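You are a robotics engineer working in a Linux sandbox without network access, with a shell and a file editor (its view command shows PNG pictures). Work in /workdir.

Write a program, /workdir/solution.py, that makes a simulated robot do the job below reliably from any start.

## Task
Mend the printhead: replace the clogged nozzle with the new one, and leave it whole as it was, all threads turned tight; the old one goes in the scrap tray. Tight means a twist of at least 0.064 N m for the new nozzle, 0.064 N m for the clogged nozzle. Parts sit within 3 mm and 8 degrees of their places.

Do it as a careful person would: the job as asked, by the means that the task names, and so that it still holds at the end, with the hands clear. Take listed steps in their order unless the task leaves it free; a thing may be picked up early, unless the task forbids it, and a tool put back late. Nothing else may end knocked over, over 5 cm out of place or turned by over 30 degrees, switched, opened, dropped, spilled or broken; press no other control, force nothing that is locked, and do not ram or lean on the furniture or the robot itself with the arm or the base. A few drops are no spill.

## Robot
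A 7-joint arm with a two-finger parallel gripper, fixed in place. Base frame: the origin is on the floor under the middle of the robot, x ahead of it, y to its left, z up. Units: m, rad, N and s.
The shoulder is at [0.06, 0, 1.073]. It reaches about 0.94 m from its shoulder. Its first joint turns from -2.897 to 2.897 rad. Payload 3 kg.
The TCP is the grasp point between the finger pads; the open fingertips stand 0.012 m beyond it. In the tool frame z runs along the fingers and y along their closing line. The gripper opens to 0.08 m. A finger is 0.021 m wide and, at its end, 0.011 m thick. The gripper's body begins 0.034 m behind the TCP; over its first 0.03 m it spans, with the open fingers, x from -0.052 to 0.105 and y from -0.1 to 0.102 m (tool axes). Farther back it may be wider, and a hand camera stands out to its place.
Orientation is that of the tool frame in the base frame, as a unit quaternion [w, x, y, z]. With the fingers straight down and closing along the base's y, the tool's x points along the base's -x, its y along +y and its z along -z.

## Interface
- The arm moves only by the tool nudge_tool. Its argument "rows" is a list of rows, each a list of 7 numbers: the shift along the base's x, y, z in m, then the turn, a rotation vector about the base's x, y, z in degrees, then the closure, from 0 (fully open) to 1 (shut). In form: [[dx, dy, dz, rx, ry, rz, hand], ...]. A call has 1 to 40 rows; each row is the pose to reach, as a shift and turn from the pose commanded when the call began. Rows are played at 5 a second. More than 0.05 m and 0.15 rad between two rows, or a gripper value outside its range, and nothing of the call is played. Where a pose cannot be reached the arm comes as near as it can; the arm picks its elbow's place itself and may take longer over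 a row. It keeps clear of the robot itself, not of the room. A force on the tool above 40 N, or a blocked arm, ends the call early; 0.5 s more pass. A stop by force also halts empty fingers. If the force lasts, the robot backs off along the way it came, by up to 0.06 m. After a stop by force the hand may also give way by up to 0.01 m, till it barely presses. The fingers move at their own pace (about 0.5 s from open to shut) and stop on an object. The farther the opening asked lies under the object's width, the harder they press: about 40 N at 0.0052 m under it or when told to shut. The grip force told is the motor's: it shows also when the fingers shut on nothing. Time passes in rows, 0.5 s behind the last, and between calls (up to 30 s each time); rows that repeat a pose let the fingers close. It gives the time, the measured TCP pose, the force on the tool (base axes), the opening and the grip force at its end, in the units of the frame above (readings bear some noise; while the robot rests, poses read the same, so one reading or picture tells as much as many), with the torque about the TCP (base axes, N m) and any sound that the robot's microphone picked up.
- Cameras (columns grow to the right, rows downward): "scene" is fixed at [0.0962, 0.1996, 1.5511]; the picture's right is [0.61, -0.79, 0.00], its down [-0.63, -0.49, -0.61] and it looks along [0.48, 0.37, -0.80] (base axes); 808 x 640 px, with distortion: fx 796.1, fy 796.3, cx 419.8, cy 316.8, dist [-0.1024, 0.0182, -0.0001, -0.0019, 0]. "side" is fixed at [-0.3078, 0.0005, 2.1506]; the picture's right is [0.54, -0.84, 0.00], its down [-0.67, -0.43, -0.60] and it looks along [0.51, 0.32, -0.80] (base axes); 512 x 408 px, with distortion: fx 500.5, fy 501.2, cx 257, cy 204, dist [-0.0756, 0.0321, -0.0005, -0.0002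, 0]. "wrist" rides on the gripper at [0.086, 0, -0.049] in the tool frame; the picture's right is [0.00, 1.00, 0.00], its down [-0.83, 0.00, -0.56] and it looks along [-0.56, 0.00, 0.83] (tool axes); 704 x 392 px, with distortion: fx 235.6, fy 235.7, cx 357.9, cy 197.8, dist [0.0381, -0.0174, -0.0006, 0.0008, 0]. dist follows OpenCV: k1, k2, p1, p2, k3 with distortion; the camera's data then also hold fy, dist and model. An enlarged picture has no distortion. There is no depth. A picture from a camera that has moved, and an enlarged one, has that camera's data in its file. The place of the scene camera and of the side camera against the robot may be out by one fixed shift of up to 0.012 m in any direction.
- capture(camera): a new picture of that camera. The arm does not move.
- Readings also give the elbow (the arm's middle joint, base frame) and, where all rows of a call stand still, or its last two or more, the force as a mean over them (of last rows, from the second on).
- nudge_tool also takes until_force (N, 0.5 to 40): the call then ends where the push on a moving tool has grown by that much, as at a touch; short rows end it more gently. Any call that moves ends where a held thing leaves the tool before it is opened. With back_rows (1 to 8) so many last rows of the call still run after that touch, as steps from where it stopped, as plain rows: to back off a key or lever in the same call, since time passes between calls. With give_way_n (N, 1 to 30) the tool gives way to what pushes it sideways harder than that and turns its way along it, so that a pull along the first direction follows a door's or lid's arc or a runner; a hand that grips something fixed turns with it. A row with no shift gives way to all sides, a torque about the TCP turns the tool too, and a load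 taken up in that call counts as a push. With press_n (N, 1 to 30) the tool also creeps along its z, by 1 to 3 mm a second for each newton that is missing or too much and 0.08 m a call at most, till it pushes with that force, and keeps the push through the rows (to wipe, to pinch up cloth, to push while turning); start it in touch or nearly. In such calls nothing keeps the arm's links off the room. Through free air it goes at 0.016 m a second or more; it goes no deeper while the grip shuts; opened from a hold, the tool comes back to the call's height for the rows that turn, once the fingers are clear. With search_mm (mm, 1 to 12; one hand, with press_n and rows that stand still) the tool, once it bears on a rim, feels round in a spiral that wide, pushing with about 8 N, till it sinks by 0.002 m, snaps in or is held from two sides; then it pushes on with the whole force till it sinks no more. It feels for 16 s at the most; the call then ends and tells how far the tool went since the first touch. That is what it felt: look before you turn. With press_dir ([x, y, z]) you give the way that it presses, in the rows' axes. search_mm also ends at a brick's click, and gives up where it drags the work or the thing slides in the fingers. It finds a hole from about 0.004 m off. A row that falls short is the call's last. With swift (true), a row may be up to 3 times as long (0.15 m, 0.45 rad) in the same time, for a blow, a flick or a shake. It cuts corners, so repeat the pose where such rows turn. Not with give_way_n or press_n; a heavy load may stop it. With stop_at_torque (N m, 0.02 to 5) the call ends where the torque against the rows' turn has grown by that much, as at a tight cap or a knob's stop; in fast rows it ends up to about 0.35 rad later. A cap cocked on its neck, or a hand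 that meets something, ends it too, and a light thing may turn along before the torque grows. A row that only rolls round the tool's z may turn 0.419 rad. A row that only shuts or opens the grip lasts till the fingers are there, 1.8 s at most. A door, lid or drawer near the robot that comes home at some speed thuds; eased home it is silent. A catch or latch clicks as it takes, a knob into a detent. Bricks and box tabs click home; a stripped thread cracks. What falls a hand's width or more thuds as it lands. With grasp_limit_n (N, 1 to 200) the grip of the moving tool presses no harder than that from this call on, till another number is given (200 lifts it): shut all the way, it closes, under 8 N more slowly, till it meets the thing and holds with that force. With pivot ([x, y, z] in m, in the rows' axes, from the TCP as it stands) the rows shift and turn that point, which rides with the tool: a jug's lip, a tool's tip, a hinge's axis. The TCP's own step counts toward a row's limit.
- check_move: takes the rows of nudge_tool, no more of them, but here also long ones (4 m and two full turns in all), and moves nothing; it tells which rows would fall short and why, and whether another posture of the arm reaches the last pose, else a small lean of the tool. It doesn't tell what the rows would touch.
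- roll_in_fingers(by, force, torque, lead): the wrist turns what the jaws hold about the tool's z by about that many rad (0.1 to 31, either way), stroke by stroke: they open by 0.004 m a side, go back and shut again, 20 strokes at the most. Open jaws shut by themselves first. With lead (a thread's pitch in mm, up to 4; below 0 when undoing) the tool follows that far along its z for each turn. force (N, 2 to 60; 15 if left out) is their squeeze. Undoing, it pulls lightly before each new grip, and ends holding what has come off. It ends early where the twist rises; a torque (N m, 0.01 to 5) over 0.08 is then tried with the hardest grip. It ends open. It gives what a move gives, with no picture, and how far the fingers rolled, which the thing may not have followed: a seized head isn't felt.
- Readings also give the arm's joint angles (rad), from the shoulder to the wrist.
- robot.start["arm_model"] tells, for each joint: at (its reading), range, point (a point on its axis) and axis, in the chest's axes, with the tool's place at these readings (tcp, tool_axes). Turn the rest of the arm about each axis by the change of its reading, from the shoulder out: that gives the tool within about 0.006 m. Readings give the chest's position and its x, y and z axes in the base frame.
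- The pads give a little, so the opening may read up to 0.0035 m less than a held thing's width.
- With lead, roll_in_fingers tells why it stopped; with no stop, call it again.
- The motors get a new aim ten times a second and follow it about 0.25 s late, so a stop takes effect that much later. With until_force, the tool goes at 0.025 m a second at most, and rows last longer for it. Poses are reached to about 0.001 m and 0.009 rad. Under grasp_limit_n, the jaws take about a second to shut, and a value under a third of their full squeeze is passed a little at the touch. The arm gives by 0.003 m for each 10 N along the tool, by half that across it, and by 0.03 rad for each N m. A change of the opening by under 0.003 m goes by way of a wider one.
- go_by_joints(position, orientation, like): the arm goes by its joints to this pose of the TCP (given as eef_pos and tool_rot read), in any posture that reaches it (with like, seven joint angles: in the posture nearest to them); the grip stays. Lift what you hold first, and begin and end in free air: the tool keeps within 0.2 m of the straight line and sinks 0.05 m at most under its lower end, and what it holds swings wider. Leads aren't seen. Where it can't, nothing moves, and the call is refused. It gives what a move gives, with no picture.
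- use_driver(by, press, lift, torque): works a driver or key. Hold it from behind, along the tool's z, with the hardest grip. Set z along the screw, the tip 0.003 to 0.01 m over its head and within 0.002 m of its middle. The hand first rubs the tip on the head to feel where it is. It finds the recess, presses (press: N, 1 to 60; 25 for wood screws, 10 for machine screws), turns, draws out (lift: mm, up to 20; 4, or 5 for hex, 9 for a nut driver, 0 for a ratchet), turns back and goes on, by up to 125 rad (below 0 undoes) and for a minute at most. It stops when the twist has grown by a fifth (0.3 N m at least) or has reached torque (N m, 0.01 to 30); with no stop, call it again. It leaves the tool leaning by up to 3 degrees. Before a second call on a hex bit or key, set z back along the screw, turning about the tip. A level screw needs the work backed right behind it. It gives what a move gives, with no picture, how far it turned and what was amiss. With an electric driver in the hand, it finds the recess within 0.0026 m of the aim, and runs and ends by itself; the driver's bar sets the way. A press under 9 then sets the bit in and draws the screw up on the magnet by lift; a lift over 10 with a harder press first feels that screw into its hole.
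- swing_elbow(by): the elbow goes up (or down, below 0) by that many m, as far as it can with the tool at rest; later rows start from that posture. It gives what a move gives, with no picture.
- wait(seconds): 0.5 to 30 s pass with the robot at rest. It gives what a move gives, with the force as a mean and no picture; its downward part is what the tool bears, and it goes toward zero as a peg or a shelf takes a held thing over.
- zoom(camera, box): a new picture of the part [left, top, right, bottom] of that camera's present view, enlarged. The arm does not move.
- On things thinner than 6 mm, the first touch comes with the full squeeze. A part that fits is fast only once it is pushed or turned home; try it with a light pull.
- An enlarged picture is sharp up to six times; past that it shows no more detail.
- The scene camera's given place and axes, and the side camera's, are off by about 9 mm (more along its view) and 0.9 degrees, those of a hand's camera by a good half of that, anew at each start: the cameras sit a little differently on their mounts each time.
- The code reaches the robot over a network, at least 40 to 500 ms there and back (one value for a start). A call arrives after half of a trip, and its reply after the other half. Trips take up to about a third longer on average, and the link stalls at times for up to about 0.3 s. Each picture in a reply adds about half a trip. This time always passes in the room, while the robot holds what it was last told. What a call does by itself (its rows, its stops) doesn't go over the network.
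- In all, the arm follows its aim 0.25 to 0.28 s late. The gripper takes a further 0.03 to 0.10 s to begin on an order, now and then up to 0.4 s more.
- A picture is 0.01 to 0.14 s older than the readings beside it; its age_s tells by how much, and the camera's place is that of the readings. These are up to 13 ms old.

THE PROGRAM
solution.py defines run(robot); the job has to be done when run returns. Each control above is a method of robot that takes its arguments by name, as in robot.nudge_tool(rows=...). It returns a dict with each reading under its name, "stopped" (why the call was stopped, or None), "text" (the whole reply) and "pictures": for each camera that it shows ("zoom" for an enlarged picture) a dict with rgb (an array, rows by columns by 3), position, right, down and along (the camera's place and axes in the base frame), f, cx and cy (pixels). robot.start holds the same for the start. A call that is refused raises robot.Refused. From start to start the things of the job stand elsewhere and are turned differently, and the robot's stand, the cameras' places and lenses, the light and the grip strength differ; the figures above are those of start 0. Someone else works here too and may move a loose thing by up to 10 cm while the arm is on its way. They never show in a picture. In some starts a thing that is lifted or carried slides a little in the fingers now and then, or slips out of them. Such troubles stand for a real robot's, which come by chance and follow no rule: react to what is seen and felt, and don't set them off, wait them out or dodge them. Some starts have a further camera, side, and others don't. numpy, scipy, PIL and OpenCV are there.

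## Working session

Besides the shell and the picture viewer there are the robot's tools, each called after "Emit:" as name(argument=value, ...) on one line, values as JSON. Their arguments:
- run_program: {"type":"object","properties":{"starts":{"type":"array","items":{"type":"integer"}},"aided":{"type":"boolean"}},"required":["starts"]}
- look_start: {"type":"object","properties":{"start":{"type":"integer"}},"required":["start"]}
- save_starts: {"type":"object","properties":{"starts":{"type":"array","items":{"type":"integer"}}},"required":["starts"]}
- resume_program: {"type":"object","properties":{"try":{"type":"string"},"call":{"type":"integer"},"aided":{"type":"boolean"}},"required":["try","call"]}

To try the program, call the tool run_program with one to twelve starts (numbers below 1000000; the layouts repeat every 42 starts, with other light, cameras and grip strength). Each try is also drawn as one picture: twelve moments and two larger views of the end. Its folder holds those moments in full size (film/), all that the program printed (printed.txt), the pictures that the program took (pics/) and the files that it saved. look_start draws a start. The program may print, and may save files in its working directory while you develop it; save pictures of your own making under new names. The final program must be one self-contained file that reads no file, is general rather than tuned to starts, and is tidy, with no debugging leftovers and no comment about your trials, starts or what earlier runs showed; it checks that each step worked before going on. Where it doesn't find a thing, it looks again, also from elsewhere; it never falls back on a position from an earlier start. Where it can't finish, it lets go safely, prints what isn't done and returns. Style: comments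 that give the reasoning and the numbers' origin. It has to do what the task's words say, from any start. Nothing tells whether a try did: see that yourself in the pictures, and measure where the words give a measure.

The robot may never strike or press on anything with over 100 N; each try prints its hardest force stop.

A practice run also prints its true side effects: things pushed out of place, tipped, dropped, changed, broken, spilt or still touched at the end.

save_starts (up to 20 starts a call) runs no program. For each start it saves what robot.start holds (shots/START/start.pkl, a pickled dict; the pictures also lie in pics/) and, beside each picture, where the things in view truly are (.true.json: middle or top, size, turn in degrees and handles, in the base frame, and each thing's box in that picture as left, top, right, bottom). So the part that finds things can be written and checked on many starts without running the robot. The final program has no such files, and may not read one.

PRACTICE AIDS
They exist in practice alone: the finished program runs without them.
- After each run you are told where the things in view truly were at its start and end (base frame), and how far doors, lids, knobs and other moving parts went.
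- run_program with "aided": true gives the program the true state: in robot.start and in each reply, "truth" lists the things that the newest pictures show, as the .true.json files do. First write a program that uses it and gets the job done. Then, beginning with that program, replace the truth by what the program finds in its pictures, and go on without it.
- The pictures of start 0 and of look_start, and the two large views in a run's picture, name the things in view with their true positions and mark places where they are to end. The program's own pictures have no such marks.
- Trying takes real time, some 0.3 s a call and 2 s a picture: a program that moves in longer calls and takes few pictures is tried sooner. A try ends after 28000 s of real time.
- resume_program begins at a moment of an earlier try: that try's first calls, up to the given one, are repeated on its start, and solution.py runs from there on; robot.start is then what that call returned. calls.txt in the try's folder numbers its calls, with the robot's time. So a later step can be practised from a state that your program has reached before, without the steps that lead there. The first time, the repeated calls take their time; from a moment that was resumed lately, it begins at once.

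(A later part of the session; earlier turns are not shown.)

```bash
cd /workdir; cat dev/p3_map.py; cat dev/ld.py; cat dev/t_st.py; cat dev/mont.py
```

```text
# ------------------------------------------------------------------------------------------- the surroundings

def box_corners(xs, ys, zs):
    return np.array([[x, y, z] for x in xs for y in ys for z in zs])


def finger_parts(opening, margin=0.0):
    """The fingers as convex parts in the tool frame: a straight end, and a shank that flares out behind it.
    Width and thickness are the task's; the flare is read off the hand camera's picture."""
    xs, parts = (-0.0105 - margin, 0.0105 + margin), []
    for side in (-1, 1):
        def ys(inner, outer):
            return side * (opening / 2 + inner - margin), side * (opening / 2 + outer + margin)
        knuckle = box_corners(xs, ys(0, 0.0135), [-0.009 - margin])
        parts.append(np.vstack([box_corners(xs, ys(0, 0.012), [FINGERTIP + margin]), knuckle]))
        parts.append(np.vstack([box_corners(xs, ys(0.007, 0.0135), [-0.007]), box_corners(xs, ys(0.012, 0.027), [-0.022]),
                                box_corners(xs, ys(0.005, 0.027), [-0.036])]))
    return parts


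def edge_points(views, table):
    """Points in space on the edges that the first view shows: each level plane is tried in turn, and a pixel
    lies on the one that makes the other views agree with it best. Plain surfaces give no points."""
    first = views[0]
    eye = first.pose()[0]
    width, height = (int(n) for n in first.size)
    corners = np.float32([[0.2, 0.1], [0.8, 0.1], [0.8, 0.6], [0.2, 0.6]]) * np.float32(first.size)
    base = max(np.linalg.norm(v.pose()[0] - eye) for v in views)
    # Steps of about a pixel of parallax, from the floor to 0.12 m under the camera.
    inverse = np.arange(1 / eye[2], 1 / 0.12, 0.8 / (first.f * base))

    def detail(view):
        # Shadows move with the arm, so only the fine detail is compared.
        image = np.sqrt(view.rgb + 4)
        return image - cv2.GaussianBlur(image, (0, 0), 4)

    reference, others = detail(first), [(v, detail(v), 1 - v.hand_mask()) for v in views[1:]]
    slope = np.hypot(*(cv2.Sobel(reference, -1, *d, scale=1 / 8) for d in ((1, 0), (0, 1)))).max(axis=2)
    clear = cv2.erode(1 - first.hand_mask(), np.ones((7, 7), np.uint8), borderValue=0)
    rows, columns = np.nonzero((slope > 0.16) & (clear > 0))
    costs = np.full((len(inverse), len(rows)), 9.0, np.float32)
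    flags = cv2.WARP_INVERSE_MAP | cv2.INTER_LINEAR
    for i, z in enumerate(eye[2] - 1 / inverse):
        total, count = np.zeros(len(rows)), np.zeros(len(rows))
        for view, image, shown in others:
            warp = cv2.getPerspectiveTransform(corners, np.float32(view.project(first.at_height(corners, z))))
            difference = cv2.absdiff(cv2.warpPerspective(image, warp, (width, height), flags=flags), reference)
            valid = cv2.warpPerspective(shown, warp, (width, height), flags=cv2.WARP_INVERSE_MAP)[rows, columns]
            total += cv2.blur(difference, (5, 5))[rows, columns].mean(axis=1) * valid
            count += valid
        costs[i] = np.where(count >= 2, total / np.maximum(count, 1), 9.0)
    best, each = costs.argmin(axis=0).clip(1, len(inverse) - 2), np.arange(len(rows))
    low, before, after = costs[best, each], costs[best - 1, each], costs[best + 1, each]
    rival = np.where(np.abs(np.arange(len(inverse))[:, None] - best) > 3, costs, 9.0).min(axis=0)
    contrast = cv2.blur(np.abs(reference), (5, 5))[rows, columns].mean(axis=1)
    sure = (low < 0.65 * rival) & (low < 0.6 * contrast) & (np.maximum(before, after) < 9)
    between = (0.5 * (before - after) / np.maximum(before + after - 2 * low, 1e-6)).clip(-0.5, 0.5)
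    z = eye[2] - 1 / (inverse[best] + between * (inverse[1] - inverse[0]))
    points = first.at_height(np.column_stack([columns, rows])[sure], z[sure, None])
    return points[points[:, 2] > table - 0.02]
exec(open('dev/p1_arm.py').read()+open('dev/p2_vision.py').read()+open('dev/p3_map.py').read())
import pickle,time,sys
np.set_printoptions(suppress=True,precision=2,linewidth=160)
M=np.array([[0,1,0],[-0.8265,0,-0.563],[-0.563,0,0.8265]]).T
off=np.array([0.0862,0,-0.0494])
def mk(d,lens,key='pic',margin=0.0015):
    v=View(d[key],lens,[d['p']+q@d['R'].T for q in finger_parts(d['open'],margin)])
    v.given_p=d['p']+v.given_rot.apply(M.T@off); return v
def load(s):
    L=pickle.load(open(f'runs/012_start{s}/log.pkl','rb'))
    T={t['name']:t for d in L for t in d['truth'] if 'centre' in t}
    c=np.array(T['heater cover']['centre'])
    lens=Lens(); View(L[0]['pic'],lens)
    V=[mk(d,lens,'zoom') for d in L if d['tag']=='cal']
    p,sh=fit(COVER,Pose(c),V,shifts_along(np.eye(3),0.02),0.012,lens)
    return L,lens,T,p
exec(open('dev/ld.py').read())
ims=[]
for s in (0,2,5,14,16,23):
    L,lens,T,p=load(s)
    V=[mk(d,lens) for d in L if d['tag']=='survey']
    t=time.time(); P=edge_points(V,0.74); print(s,len(P),time.time()-t)
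    im=np.zeros((600,600,3),np.uint8)
    P=P[np.argsort(P[:,2])]
    col=cv2.applyColorMap(np.uint8(np.clip(np.sqrt(np.clip(P[:,2]-0.735,0,1)/0.2)*255,0,255))[:,None],cv2.COLORMAP_JET)[:,0]
    for q,k in zip(P,col): cv2.circle(im,(int((q[0]-p.p[0])*700+300),int(300-(q[1]-p.p[1])*700)),1,tuple(int(x) for x in k),-1)
    ims.append(im)
v=V[0]; im=np.uint8(v.rgb.clip(0,255))[...,::-1].copy(); cv2.drawContours(im,cv2.findContours(v.hand_mask(),0,1)[0],-1,(0,0,255),1)
cv2.imwrite('c.png',np.vstack([np.hstack(ims[:3]),np.hstack(ims[3:]),np.pad(im[230:],((0,0),(0,1800-704),(0,0)))]))
import sys,cv2,numpy as np
# mont.py out cols width files...
out,cols,w=sys.argv[1],int(sys.argv[2]),int(sys.argv[3]); fs=sys.argv[4:]
ims=[]
for f in fs:
    im=cv2.imread(f); im=cv2.resize(im,(w,int(im.shape[0]*w/im.shape[1])),interpolation=cv2.INTER_AREA)
    cv2.putText(im,'/'.join(f.split('/')[-3:]).replace('/pics','').replace('.png',''),(3,13),0,.45,(0,255,255),1); ims.append(im)
rows=[]
for i in range(0,len(ims),cols):
    r=ims[i:i+cols]; h=max(x.shape[0] for x in r)
    r=np.hstack([np.pad(x,((0,h-x.shape[0]),(0,0),(0,0))) for x in r]); rows.append(np.pad(r,((0,0),(0,cols*w-r.shape[1]),(0,0))))
cv2.imwrite(out,np.vstack(rows))
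```

View /workdir/start0/pics/000_scene.png

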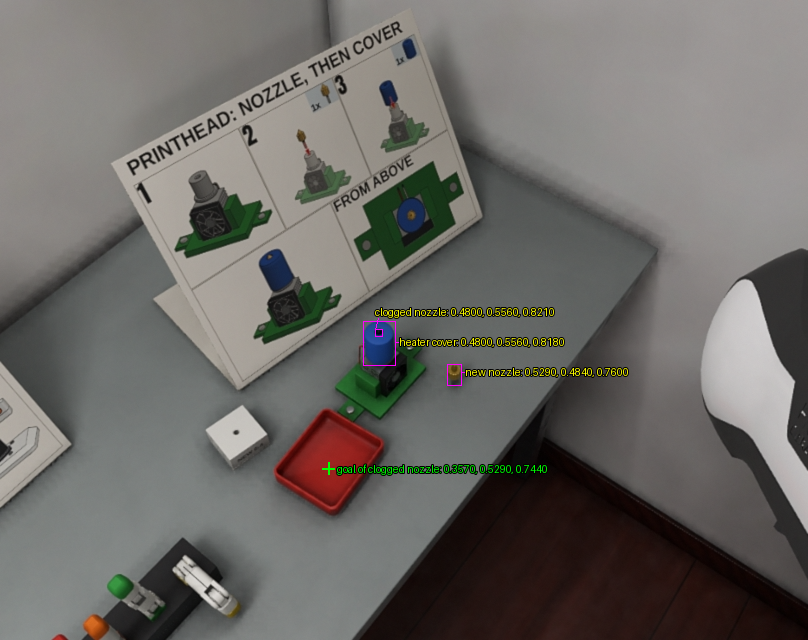

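```bash
cd /workdir; cat tab.py; python3 tab.py | head -60; ls runs/012_start0 runs/012_start0/pics; python3 dev/mont.py c.png 5 400 $(for i in $(seq 0 29); do ls shots/$i/pics/*scene.png; done)
```

```text
import pickle,json,glob,numpy as np
for s in range(30):
    d=pickle.load(open(f'shots/{s}/start.pkl','rb'))
    T={}
    for f in glob.glob(f'shots/{s}/pics/*.true.json'):
        for t in json.load(open(f))['things']: T[t['name']]=t
    print(s,len(d['pictures']),d['eef_pos'],d['tool_rot'],d['chest position'][2],np.round(d['pictures']['scene']['position'],2),d['pictures']['scene']['f'],d['pictures']['wrist']['f'])
    print('    ',' | '.join(f"{n[:9]} {t.get('centre',t.get('top'))} {t.get('yaw')}" for n,t in T.items() if n in('new nozzle','heater cover','scrap tray')), [n for n in T if n not in('new nozzle','heater cover','scrap tray','clogged nozzle')], {tuple(T[n]['size']) for n in ('new nozzle','heater cover','scrap tray') if n in T}-{(0.016, 0.016, 0.041),(0.032, 0.034, 0.04),(0.094, 0.079)})
0 3 [0.4663, 0.1337, 1.051] [0.0, 0.001, 1.0, 0.0] 1.073 [0.1  0.2  1.55] 796.1 235.6
     new nozzl [0.529, 0.484, 0.76] -152.0 | heater co [0.48, 0.556, 0.818] 0.0 | scrap tra [0.357, 0.529, 0.744] -175.0 ['desk lamp'] set()
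1 3 [0.484, 0.0303, 1.0382] [0.0, 0.001, 1.0, 0.0] 1.073 [-0.24  0.66  1.78] 796.1 235.6
     new nozzl [0.34, 0.451, 0.76] -110.0 | heater co [0.53, 0.456, 0.818] 0.0 | scrap tra [0.358, 0.544, 0.744] 14.0 [] set()
2 3 [0.4023, 0.2819, 1.0959] [0.0, 0.001, 1.0, 0.0] 1.0732 [0.15 0.36 1.55] 796.1 235.6
     new nozzl [0.402, 0.504, 0.76] -37.0 | heater co [0.63, 0.556, 0.818] 0.0 | scrap tra [0.533, 0.639, 0.744] 6.0 ['ring finger tip', 'long finger tip', 'long finger link', 'ring finger link', 'nozzle block', 'printed long finger', 'index finger tip', 'thumb tip', 'printed ring finger', 'index finger link', 'printed thumb'] set()
3 3 [0.4115, 0.0201, 1.0586] [0.0, 0.0, 1.0, 0.0] 1.073 [-0.14  0.5   1.38] 610.5 235.6
     new nozzl [0.503, 0.566, 0.76] -35.0 | heater co [0.58, 0.606, 0.818] 0.0 | scrap tra [0.464, 0.677, 0.744] 177.0 [] set()
4 3 [0.1468, 0.4784, 1.0353] [0.0, 0.0, 1.0, 0.0] 1.0732 [0.79 0.06 1.59] 791.5 235.6
     new nozzl [0.526, 0.475, 0.76] -116.0 | heater co [0.58, 0.556, 0.818] 0.0 | scrap tra [0.364, 0.499, 0.744] 166.0 ['index finger tip', 'ring finger tip', 'thumb tip', 'index finger link', 'ring finger link', 'little finger link', 'printed index finger', 'printed thumb', 'little finger tip', 'printed little finger', 'printed ring finger', 'long finger link'] set()
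5 3 [0.0561, 0.4191, 1.1117] [0.0, 0.0, 1.0, 0.0] 1.0729 [0.77 0.08 1.57] 731.1 235.6
     new nozzl [0.383, 0.646, 0.748] -163.0 | heater co [0.48, 0.556, 0.818] 0.0 | scrap tra [0.576, 0.489, 0.744] 99.0 ['index finger tip', 'ring finger tip', 'thumb tip', 'index finger link', 'ring finger link', 'little finger link', 'little finger tip', 'long finger link', 'printed thumb', 'printed index finger', 'printed ring finger', 'printed little finger'] set()
6 3 [0.1001, 0.4326, 1.0376] [0.0, 0.0, 1.0, 0.001] 1.0728 [-0.03  0.82  1.59] 796.1 235.6
     new nozzl [0.47, 0.66, 0.76] -134.0 | heater co [0.48, 0.556, 0.818] 0.0 | scrap tra [0.326, 0.681, 0.744] 19.0 ['ring finger tip', 'index finger tip', 'thumb tip', 'ring finger link', 'index finger link', 'long finger link', 'long finger tip', 'printed ring finger', 'printed thumb', 'printed long finger', 'little finger link', 'printed index finger'] set()
7 3 [0.3874, 0.0376, 1.113] [0.0, 0.0, 1.0, 0.0] 1.0729 [-0.21  0.2   1.79] 796.1 235.6
     new nozzl [0.432, 0.487, 0.76] 177.0 | heater co [0.53, 0.456, 0.818] 0.0 | scrap tra [0.514, 0.371, 0.744] -173.0 [] set()
8 3 [0.3292, 0.3112, 1.1127] [0.0, 0.0, 1.0, 0.0] 1.0729 [-0.28 -0.05  1.58] 796.1 235.6
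     new nozzl [0.317, 0.508, 0.76] 74.0 | heater co [0.43, 0.506, 0.818] 0.0 | scrap tra [0.433, 0.607, 0.744] 44.0 ['nozzle block', 'long finger link', 'ring finger tip', 'long finger tip', 'printed long finger', 'ring finger link'] set()
9 3 [0.1295, 0.3866, 1.1062] [0.0, 0.001, 1.0, 0.0] 1.073 [-0.11  0.73  1.53] 796.1 235.6
     new nozzl [0.534, 0.415, 0.76] 15.0 | heater co [0.53, 0.506, 0.818] 0.0 | scrap tra [0.357, 0.608, 0.744] -173.0 ['ring finger tip', 'index finger tip', 'thumb tip', 'ring finger link', 'index finger link', 'long finger link', 'little finger link', 'printed thumb', 'printed ring finger', 'printed index finger', 'little finger tip', 'long finger tip'] set()
10 3 [0.4588, -0.1577, 1.043] [0.0, 0.0, 1.0, 0.0] 1.0731 [-0.16  0.56  1.49] 796.1 235.6
     new nozzl [0.585, 0.163, 0.76] -70.0 | heater co [0.803, 0.054, 0.818] -45.0 | scrap tra [0.876, 0.152, 0.744] -48.0 [] set()
11 3 [0.3075, 0.3752, 1.1106] [0.0, 0.0, 1.0, 0.0] 1.073 [-0.06  0.26  1.35] 796.1 235.6
     new nozzl [0.369, 0.504, 0.76] 64.0 | heater co [0.58, 0.506, 0.818] 0.0 | scrap tra [0.528, 0.586, 0.744] 1.0 ['ring finger tip', 'index finger tip', 'ring finger link', 'long finger link', 'thumb tip', 'long finger tip', 'printed long finger', 'printed ring finger', 'index finger link', 'printed thumb', 'printed index finger', 'finger holder'] set()
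12 3 [0.4664, 0.1762, 1.0496] [0.0, 0.0, 1.0, 0.0] 1.0729 [-0.16  0.01  1.79] 796.1 235.6
     new nozzl [0.322, 0.418, 0.76] -76.0 | heater co [0.43, 0.556, 0.818] 0.0 | scrap tra [0.348, 0.653, 0.744] 56.0 ['nozzle block'] set()
13 3 [0.3048, 0.4695, 1.0856] [0.0, 0.0, 1.0, 0.0] 1.0731 [0.11 0.87 1.56] 796.1 235.6
     new nozzl [0.548, 0.614, 0.76] -167.0 | heater co [0.43, 0.606, 0.818] 0.0 | scrap tra [0.288, 0.669, 0.751] -18.0 ['nozzle block', 'ring finger tip', 'long finger link', 'long finger tip', 'printed long finger', 'ring finger link'] {(0.1, 0.085, 0.022)}
14 3 [-0.0883, 0.4293, 1.0415] [0.0, 0.0, 1.0, 0.0] 1.0731 [-0.54  0.62  1.82] 796.1 235.6
     new nozzl [0.376, 0.612, 0.76] 34.0 | heater co [0.28, 0.506, 0.818] 0.0 | scrap tra [0.139, 0.597, 0.744] -13.0 ['ring finger tip', 'index finger tip', 'thumb tip', 'ring finger link', 'index finger link', 'long finger link', 'printed ring finger', 'printed thumb', 'long finger tip', 'printed long finger', 'printed index finger', 'little finger link', 'little finger tip'] set()
15 3 [0.5128, -0.1146, 1.0265] [0.0, 0.0, 1.0, 0.0] 1.073 [0.06 0.21 1.85] 796.1 235.6
     new nozzl [0.88, 0.037, 0.76] 147.0 | heater co [0.803, 0.124, 0.818] -45.0 | scrap tra [0.765, 0.249, 0.744] -68.0 ['nozzle block'] set()
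16 3 [0.1261, 0.4861, 1.0653] [0.0, 0.0, 1.0, 0.0] 1.0731 [-0.08  0.82  1.5 ] 796.1 235.6
     new nozzl [0.518, 0.521, 0.768] 128.0 | heater co [0.48, 0.506, 0.818] 0.0 | scrap tra [0.384, 0.586, 0.744] -6.0 ['ring finger tip', 'index finger tip', 'thumb tip', 'ring finger link', 'index finger link', 'long finger link', 'printed ring finger', 'printed long finger', 'printed thumb', 'long finger tip', 'printed index finger', 'little finger link'] set()
17 3 [0.4225, 0.1806, 1.1035] [0.0, 0.0, 1.0, 0.0] 1.073 [-0.21  0.39  1.37] 690.3 235.6
     new nozzl [0.365, 0.642, 0.76] 132.0 | heater co [0.48, 0.606, 0.818] 0.0 | scrap tra [0.343, 0.714, 0.744] 4.0 [] set()
18 3 [0.4004, 0.3912, 1.0497] [0.0, 0.0, 1.0, 0.0] 1.0729 [-0.16  0.26  1.44] 779.9 235.6
     new nozzl [0.53, 0.024, 0.76] 11.0 | heater co [0.733, -0.017, 0.818] -45.0 | scrap tra [0.825, 0.014, 0.744] -50.0 ['index finger tip', 'index finger link', 'ring finger tip', 'thumb tip', 'little finger link', 'printed little finger', 'printed index finger', 'little finger tip', 'ring finger link', 'printed robot hand', 'printed thumb', 'printed ring finger', 'finger holder'] set()
19 3 [0.0222, 0.5259, 1.0399] [0.0, 0.0, 1.0, 0.0] 1.073 [-0.3   0.16  1.43] 796.1 235.6
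     new nozzl [0.348, 0.5, 0.76] 66.0 | heater co [0.58, 0.456, 0.818] 0.0 | scrap tra [0.448, 0.563, 0.744] 5.0 ['index finger tip', 'index finger link', 'little finger link', 'printed robot hand', 'printed little finger', 'thumb tip', 'ring finger tip', 'printed index finger', 'little finger tip', 'printed thumb', 'ring finger link', 'finger holder', 'leaflet'] set()
20 3 [0.2651, 0.4067, 1.0329] [0.0, 0.001, 1.0, 0.0] 1.0729 [0.81 0.09 1.56] 796.1 235.6
     new nozzl [0.357, 0.579, 0.76] -25.0 | heater co [0.53, 0.556, 0.818] 0.0 | scrap tra [0.538, 0.455, 0.744] -139.0 ['ring finger tip', 'long finger link', 'long finger tip', 'ring finger link', 'printed long finger', 'index finger tip', 'thumb tip', 'printed ring finger', 'index finger link', 'printed thumb', 'nozzle block', 'printed index finger'] set()
21 3 [0.0285, 0.4703, 1.1241] [0.0, 0.0, 1.0, 0.0] 1.0729 [-0.4  -0.23  1.52] 796.1 235.6
     new nozzl [0.254, 0.524, 0.76] 114.0 | heater co [0.43, 0.556, 0.818] 0.0 | scrap tra [0.298, 0.626, 0.744] -12.0 ['ring finger tip', 'index finger tip', 'thumb tip', 'ring finger link', 'index finger link', 'long finger link', 'little finger link', 'printed thumb', 'printed ring finger', 'printed index finger', 'little finger tip', 'printed long finger', 'long finger tip'] set()
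22 3 [0.4597, 0.0423, 1.0978] [0.0, 0.0, 1.0, 0.0] 1.0731 [-0.36 -0.04  1.54] 796.1 235.6
     new nozzl [0.646, 0.44, 0.76] 149.0 | heater co [0.58, 0.506, 0.818] 0.0 | scrap tra [0.422, 0.54, 0.744] 76.0 [] set()
23 3 [-0.0028, 0.3809, 1.0686] [0.0, 0.0, 1.0, 0.0] 1.0729 [0.52 0.81 1.57] 635.4 235.6
     new nozzl [0.17, 0.429, 0.76] 51.0 | heater co [0.28, 0.506, 0.818] 0.0 | scrap tra [0.318, 0.614, 0.744] -85.0 ['ring finger tip', 'long finger link', 'ring finger link', 'index finger tip', 'long finger tip', 'thumb tip', 'printed long finger', 'printed ring finger', 'index finger link', 'printed thumb', 'printed index finger', 'finger holder'] set()
24 3 [0.0522, 0.4772, 1.0292] [0.0, 0.0, 1.0, 0.0] 1.073 [-0.22  0.65  1.53] 796.1 235.6
     new nozzl [0.4, 0.512, 0.76] -166.0 | heater co [0.53, 0.506, 0.818] 0.0 | scrap tra [0.392, 0.64, 0.744] 9.0 ['index finger tip', 'ring finger tip', 'index finger link', 'thumb tip', 'little finger link', 'ring finger link', 'printed little finger', 'printed index finger', 'little finger tip', 'printed thumb', 'printed ring finger', 'finger holder'] set()
25 3 [0.3589, 0.2813, 1.0946] [0.0, 0.0, 1.0, 0.0] 1.0731 [-0.1   0.42  1.48] 734.3 235.6
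     new nozzl [0.58, 0.678, 0.76] 95.0 | heater co [0.43, 0.606, 0.818] 0.0 | scrap tra [0.347, 0.69, 0.744] -129.0 [] set()
26 3 [0.2354, 0.3855, 1.0282] [0.0, 0.001, 1.0, 0.0] 1.0729 [0.81 0.09 1.56] 796.1 235.6
     new nozzl [0.617, 0.421, 0.76] -66.0 | heater co [0.58, 0.506, 0.818] 0.0 | scrap tra [0.432, 0.568, 0.744] 22.0 ['ring finger tip', 'index finger tip', 'ring finger link', 'thumb tip', 'long finger link', 'long finger tip', 'index finger link', 'printed ring finger', 'printed long finger', 'printed thumb', 'printed index finger', 'little finger link'] set()
27 3 [0.4992, 0.1832, 1.0911] [0.0, 0.0, 1.0, 0.0] 1.0729 [-0.23  0.4   1.37] 761.9 235.6
     new nozzl [0.425, 0.507, 0.76] -169.0 | heater co [0.48, 0.606, 0.818] 0.0 | scrap tra [0.294, 0.684, 0.744] -16.0 ['desk lamp'] set()
28 3 [0.2127, 0.4513, 1.1188] [0.0, 0.0, 1.0, 0.0] 1.073 [ 0.12 -0.01  1.59] 796.1 235.6
     new nozzl [0.452, 0.387, 0.76] 53.0 | heater co [0.63, 0.456, 0.818] 0.0 | scrap tra [0.518, 0.554, 0.744] -129.0 ['index finger tip', 'ring finger tip', 'thumb tip', 'index finger link', 'ring finger link', 'little finger link', 'printed thumb', 'printed index finger', 'printed ring finger', 'long finger link', 'printed little finger', 'little finger tip'] set()
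29 3 [0.4729, 0.0608, 1.0769] [0.0, 0.0, 1.0, 0.0] 1.073 [0.1  0.14 1.54] 796.1 235.6
     new nozzl [0.638, 0.487, 0.76] -19.0 | heater co [0.63, 0.556, 0.818] 0.0 | scrap tra [0.507, 0.603, 0.744] -14.0 [] set()
runs/012_start0:
calls.txt
film
film.png
log.pkl
pics
printed.txt
solution.py

runs/012_start0/pics:
000_scene.json
000_scene.png
000_side.json
000_side.png
000_wrist.json
000_wrist.png
003_wrist.json
003_wrist.png
006_wrist.json
006_wrist.png
008_wrist.json
008_wrist.png
010_wrist.json
010_wrist.png
013_wrist.json
013_wrist.png
014_zoom.json
014_zoom.png
017_wrist.json
017_wrist.png
018_zoom.json
018_zoom.png
022_wrist.json
022_wrist.png
023_zoom.json
023_zoom.png
025_wrist.json
025_wrist.png
026_zoom.json
026_zoom.png
029_wrist.json
029_wrist.png
031_zoom.json
031_zoom.png
033_wrist.json
033_wrist.png
034_zoom.json
034_zoom.png
```

View /workdir/c.png

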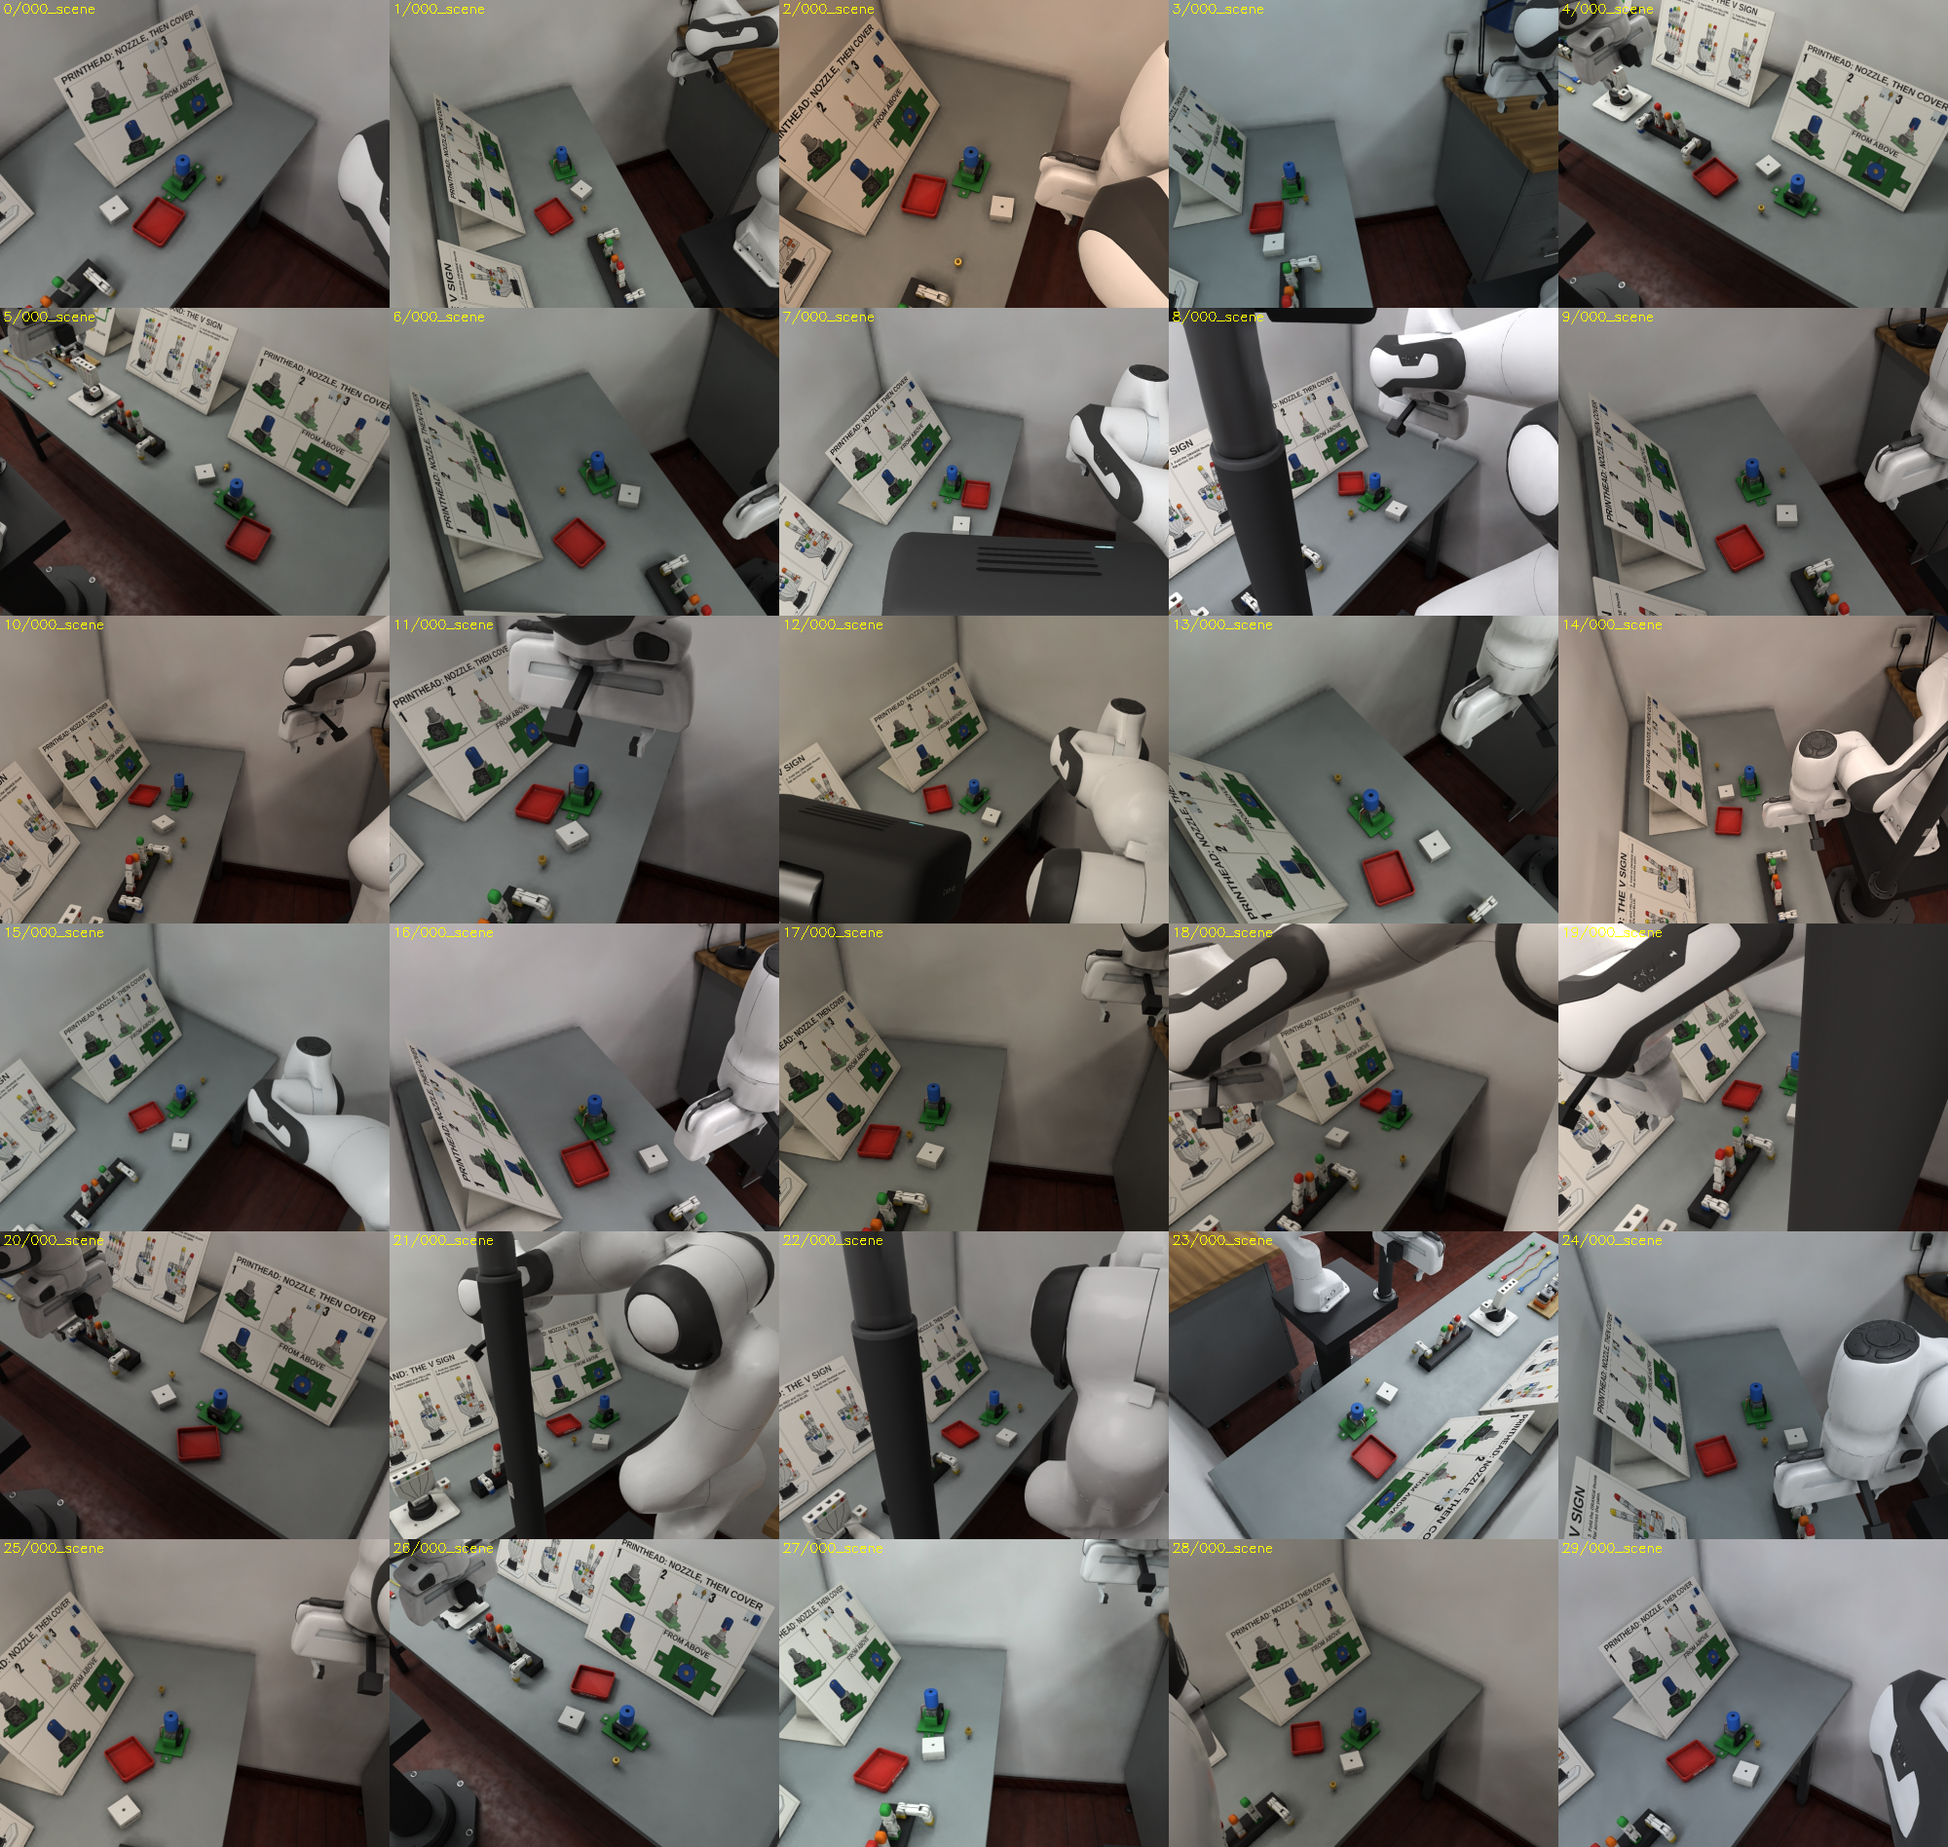

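```bash
cd /workdir; tail -75 runs/012_start0/solution.py; python3 dev/mont.py c2.png 3 620 runs/012_start{0,5,16}/pics/003_wrist.png runs/012_start{15,25,14}/pics/003_wrist.png runs/012_start0/pics/{013,017,022,025,029,033}_wrist.png
```

```text
    def play(self, poses, **options):
        """Plays poses as rows; tells whether all of them were played."""
        while poses:
            # 16 rows of under 0.15 rad stay clear of the half turn where a rotation vector flips.
            count = 40 if all((r * self.aim_rot.inv()).magnitude() < 2.4 for _, r in poses[:40]) else 16
            part, poses = poses[:count], poses[count:]
            rows = [[*(p - self.aim_p), *(r * self.aim_rot.inv()).as_rotvec(degrees=True), self.closure]
                    for p, r in part]
            reply = self.take(self.robot.nudge_tool(rows=np.round(rows, 6).tolist(), **options))
            if reply["stopped"] or "press_n" in options or "give_way_n" in options:
                self.trust_readings()
            else:
                self.aim_p, self.aim_rot = part[-1]
            if reply["stopped"]:
                return False
        return True

    def path(self, p, rot, step):
        """A straight line; the roll goes the way that keeps the last joint inside its range."""
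        (roll0, lean0), (roll1, lean1) = roll_and_lean(self.aim_p, self.aim_rot), roll_and_lean(p, rot)
        yaw0 = bearing(self.aim_p) + np.pi + roll0
        swing = wrap(bearing(p) - bearing(self.aim_p)) + roll1 - roll0
        count = int(np.ceil(max(np.linalg.norm(p - self.aim_p) / step,
                                (abs(swing) + np.linalg.norm(lean1 - lean0)) / 0.13, 1)))
        return [(self.aim_p + t * (p - self.aim_p),
                 Rotation.from_rotvec(lean0 + t * (lean1 - lean0)) * tool_down(yaw0 + t * swing))
                for t in np.arange(1, count + 1) / count]

    def move(self, p, rot=None, step=0.03, rest=0, **options):
        p, rot = np.array(p, float), self.aim_rot if rot is None else rot
        return self.play(self.path(p, rot, step) + [(p, rot)] * rest, **options)

    def settle(self, p, rot=None, step=0.03, within=0.0005):
        """Moves in free air and corrects what the readings show to be left over."""
        rot = self.aim_rot if rot is None else rot
        for _ in range(3):
            if not self.move(p, rot, step, rest=3):
                return False
            if np.linalg.norm(self.p - p) < within and (self.rot * rot.inv()).magnitude() < 0.009:
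                break
            self.trust_readings()
        return np.linalg.norm(self.p - p) < 0.003

    def open_to(self, width):
        self.closure = float(np.clip(1 - width / FULL_OPENING, 0, 1))
        self.move(self.aim_p, rest=2)

    def grip(self, force):
        self.closure = 1.0
        self.move(self.aim_p, rest=3, grasp_limit_n=force)
import pickle
def run(robot):
    a=Arm(robot)
    T={t['name']:t for t in robot.start['truth']}
    c=np.array(T['heater cover']['centre'])
    b=bearing(c); out=flat(b); side=flat(b+np.pi/2)
    log=[]
    def snap(tag,P=None,half=None):
        o=robot.capture(camera='wrist'); pic=o['pictures']['wrist']
        d=dict(tag=tag,pic=pic,p=a.p,R=a.rot.as_matrix(),truth=o['truth'],open=a.opening,q=a.reply['joint angles'])
        if P is not None:
            x=np.array([pic['right'],pic['down'],pic['along']])@(P-pic['position'])
            u=pic['cx']+pic['f']*x[0]/x[2]; v=pic['cy']+pic['f']*x[1]/x[2]; h=half*pic['f']/x[2]
            d['zoom']=robot.zoom(camera='wrist',box=[int(max(0,u-h)),int(max(0,v-h)),int(min(704,u+h)),int(min(392,v+h))])['pictures']['zoom']
        log.append(d)
        print(tag,np.round((a.p-a.aim_p)*1e3,1),np.round((a.rot*a.aim_rot.inv()).as_rotvec(degrees=True),2),a.reply['joint angles'],round(spare_reach(a.p,a.rot),3),a.reply['stopped'])
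    R=tool_down(b+np.pi)
    s=c-0.12*out; s[2]=1.03
    a.move([*s[:2],max(a.p[2],1.05)],R,step=0.04)
    for d in ([0,0],[0,0.05],[0.04,0],[0,-0.05]):
        a.move(s+d[0]*out+d[1]*side,R,rest=3); snap('survey')
    for roll,lean,tow,off,h in ((0,0,0,-0.03,0.13),(-75,0,0,-0.02,0.06),(75,0,0,-0.02,0.06),(120,25,0,-0.02,0.09),(0,25,0,-0.01,0.06),(0,0,0,0,0.045)):
        a.move(c+off*out+h*UP,tool_down(b+np.pi+np.radians(roll),np.radians(lean),b+np.pi+np.radians(tow)),rest=3); snap('cal',c,0.04)
    pickle.dump(log,open('log.pkl','wb'))
```

View /workdir/c2.png

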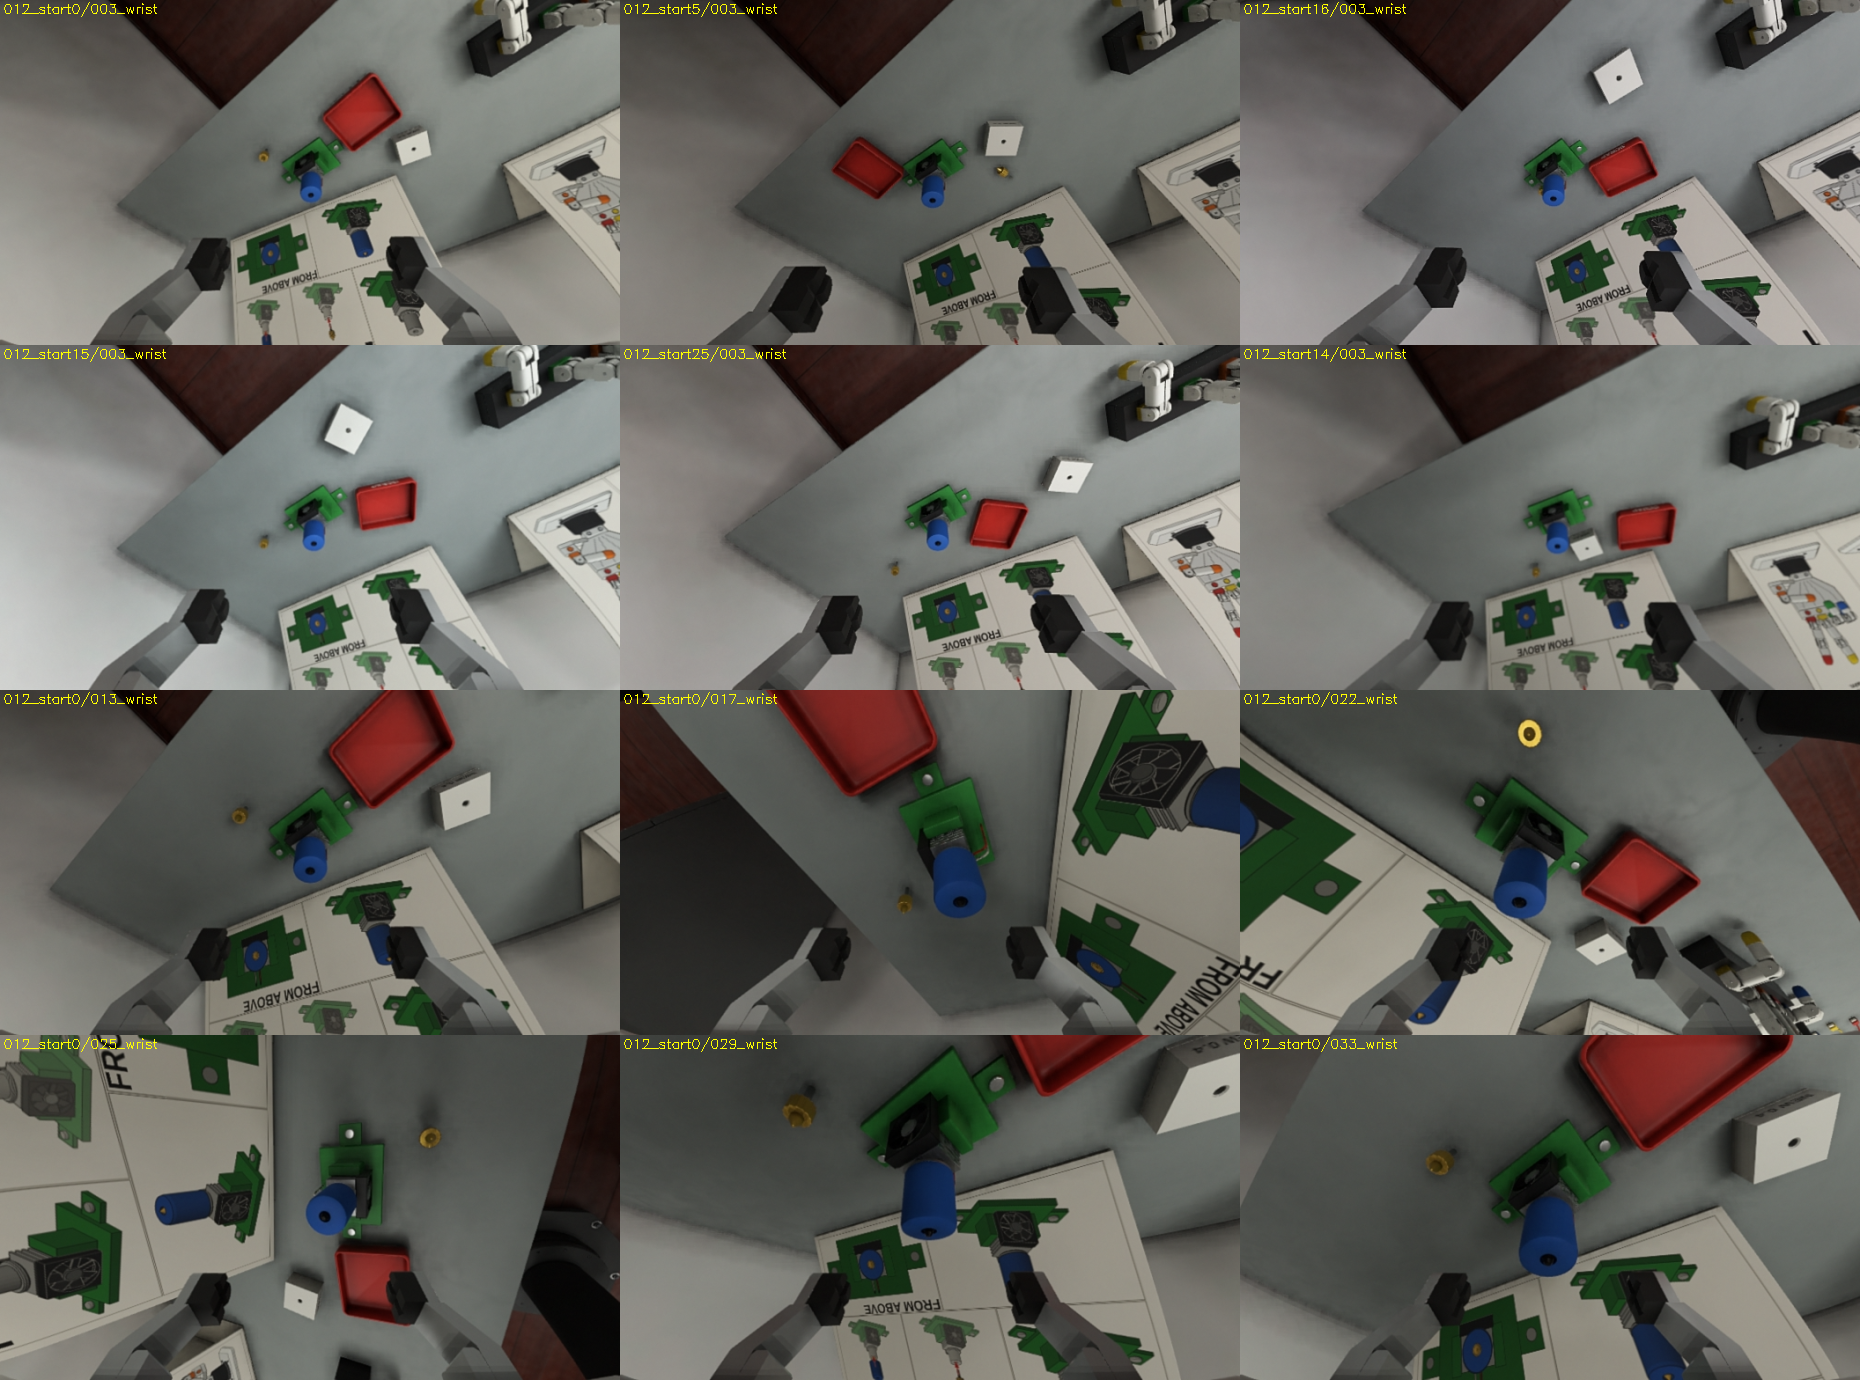

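```bash
cd /workdir; ls runs/00[4-9]*/pics/*zoom.png runs/01[01]*/pics/*zoom.png | tr '\n' ' '; python3 dev/mont.py c2.png 4 450 $(ls runs/00[5-9]*/pics/*zoom.png runs/01[01]*/pics/*zoom.png | head -16); cat runs/008_start0/calls.txt | cut -c1-170 | tail -32
```

```text
runs/004_start0/pics/008_zoom.png runs/004_start0/pics/018_zoom.png runs/004_start0/pics/021_zoom.png runs/004_start0/pics/025_zoom.png runs/004_start0/pics/029_zoom.png runs/005_start0/pics/019_zoom.png runs/005_start0/pics/025_zoom.png runs/005_start0/pics/029_zoom.png runs/005_start0/pics/033_zoom.png runs/005_start0/pics/037_zoom.png runs/006_start0/pics/042_zoom.png runs/006_start0/pics/051_zoom.png runs/006_start0/pics/055_zoom.png runs/006_start0/pics/062_zoom.png runs/006_start0/pics/067_zoom.png runs/006_start0/pics/070_zoom.png runs/007_start0/pics/072_zoom.png runs/007_start0/pics/078_zoom.png runs/007_start0/pics/082_zoom.png runs/007_start0/pics/086_zoom.png runs/007_start0/pics/090_zoom.png runs/007_start0/pics/093_zoom.png runs/008_start0/pics/094_zoom.png runs/009_start0/pics/095_zoom.png runs/011_start0/pics/095_zoom.png runs/011_start0/pics/123_zoom.png runs/011_start0/pics/127_zoom.png 294 552.1 s wait
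295 553.4 s wait
296 554.8 s wait
297 555.1 s capture
298 556.5 s nudge_tool
299 557.9 s wait
300 559.1 s wait
301 560.5 s wait
302 561.9 s wait
303 563.2 s wait
304 563.5 s capture
305 564.9 s nudge_tool
306 566.2 s wait
307 567.6 s wait
308 568.9 s wait
309 570.2 s wait
310 571.5 s wait
311 571.9 s capture
312 573.2 s nudge_tool
313 574.6 s wait
314 575.9 s wait
315 577.2 s wait
316 578.8 s wait
317 580.0 s wait
318 580.4 s capture
319 581.9 s nudge_tool
320 583.2 s wait
321 584.5 s wait
322 585.8 s wait
323 587.1 s wait
324 588.5 s wait
325 588.8 s capture
```

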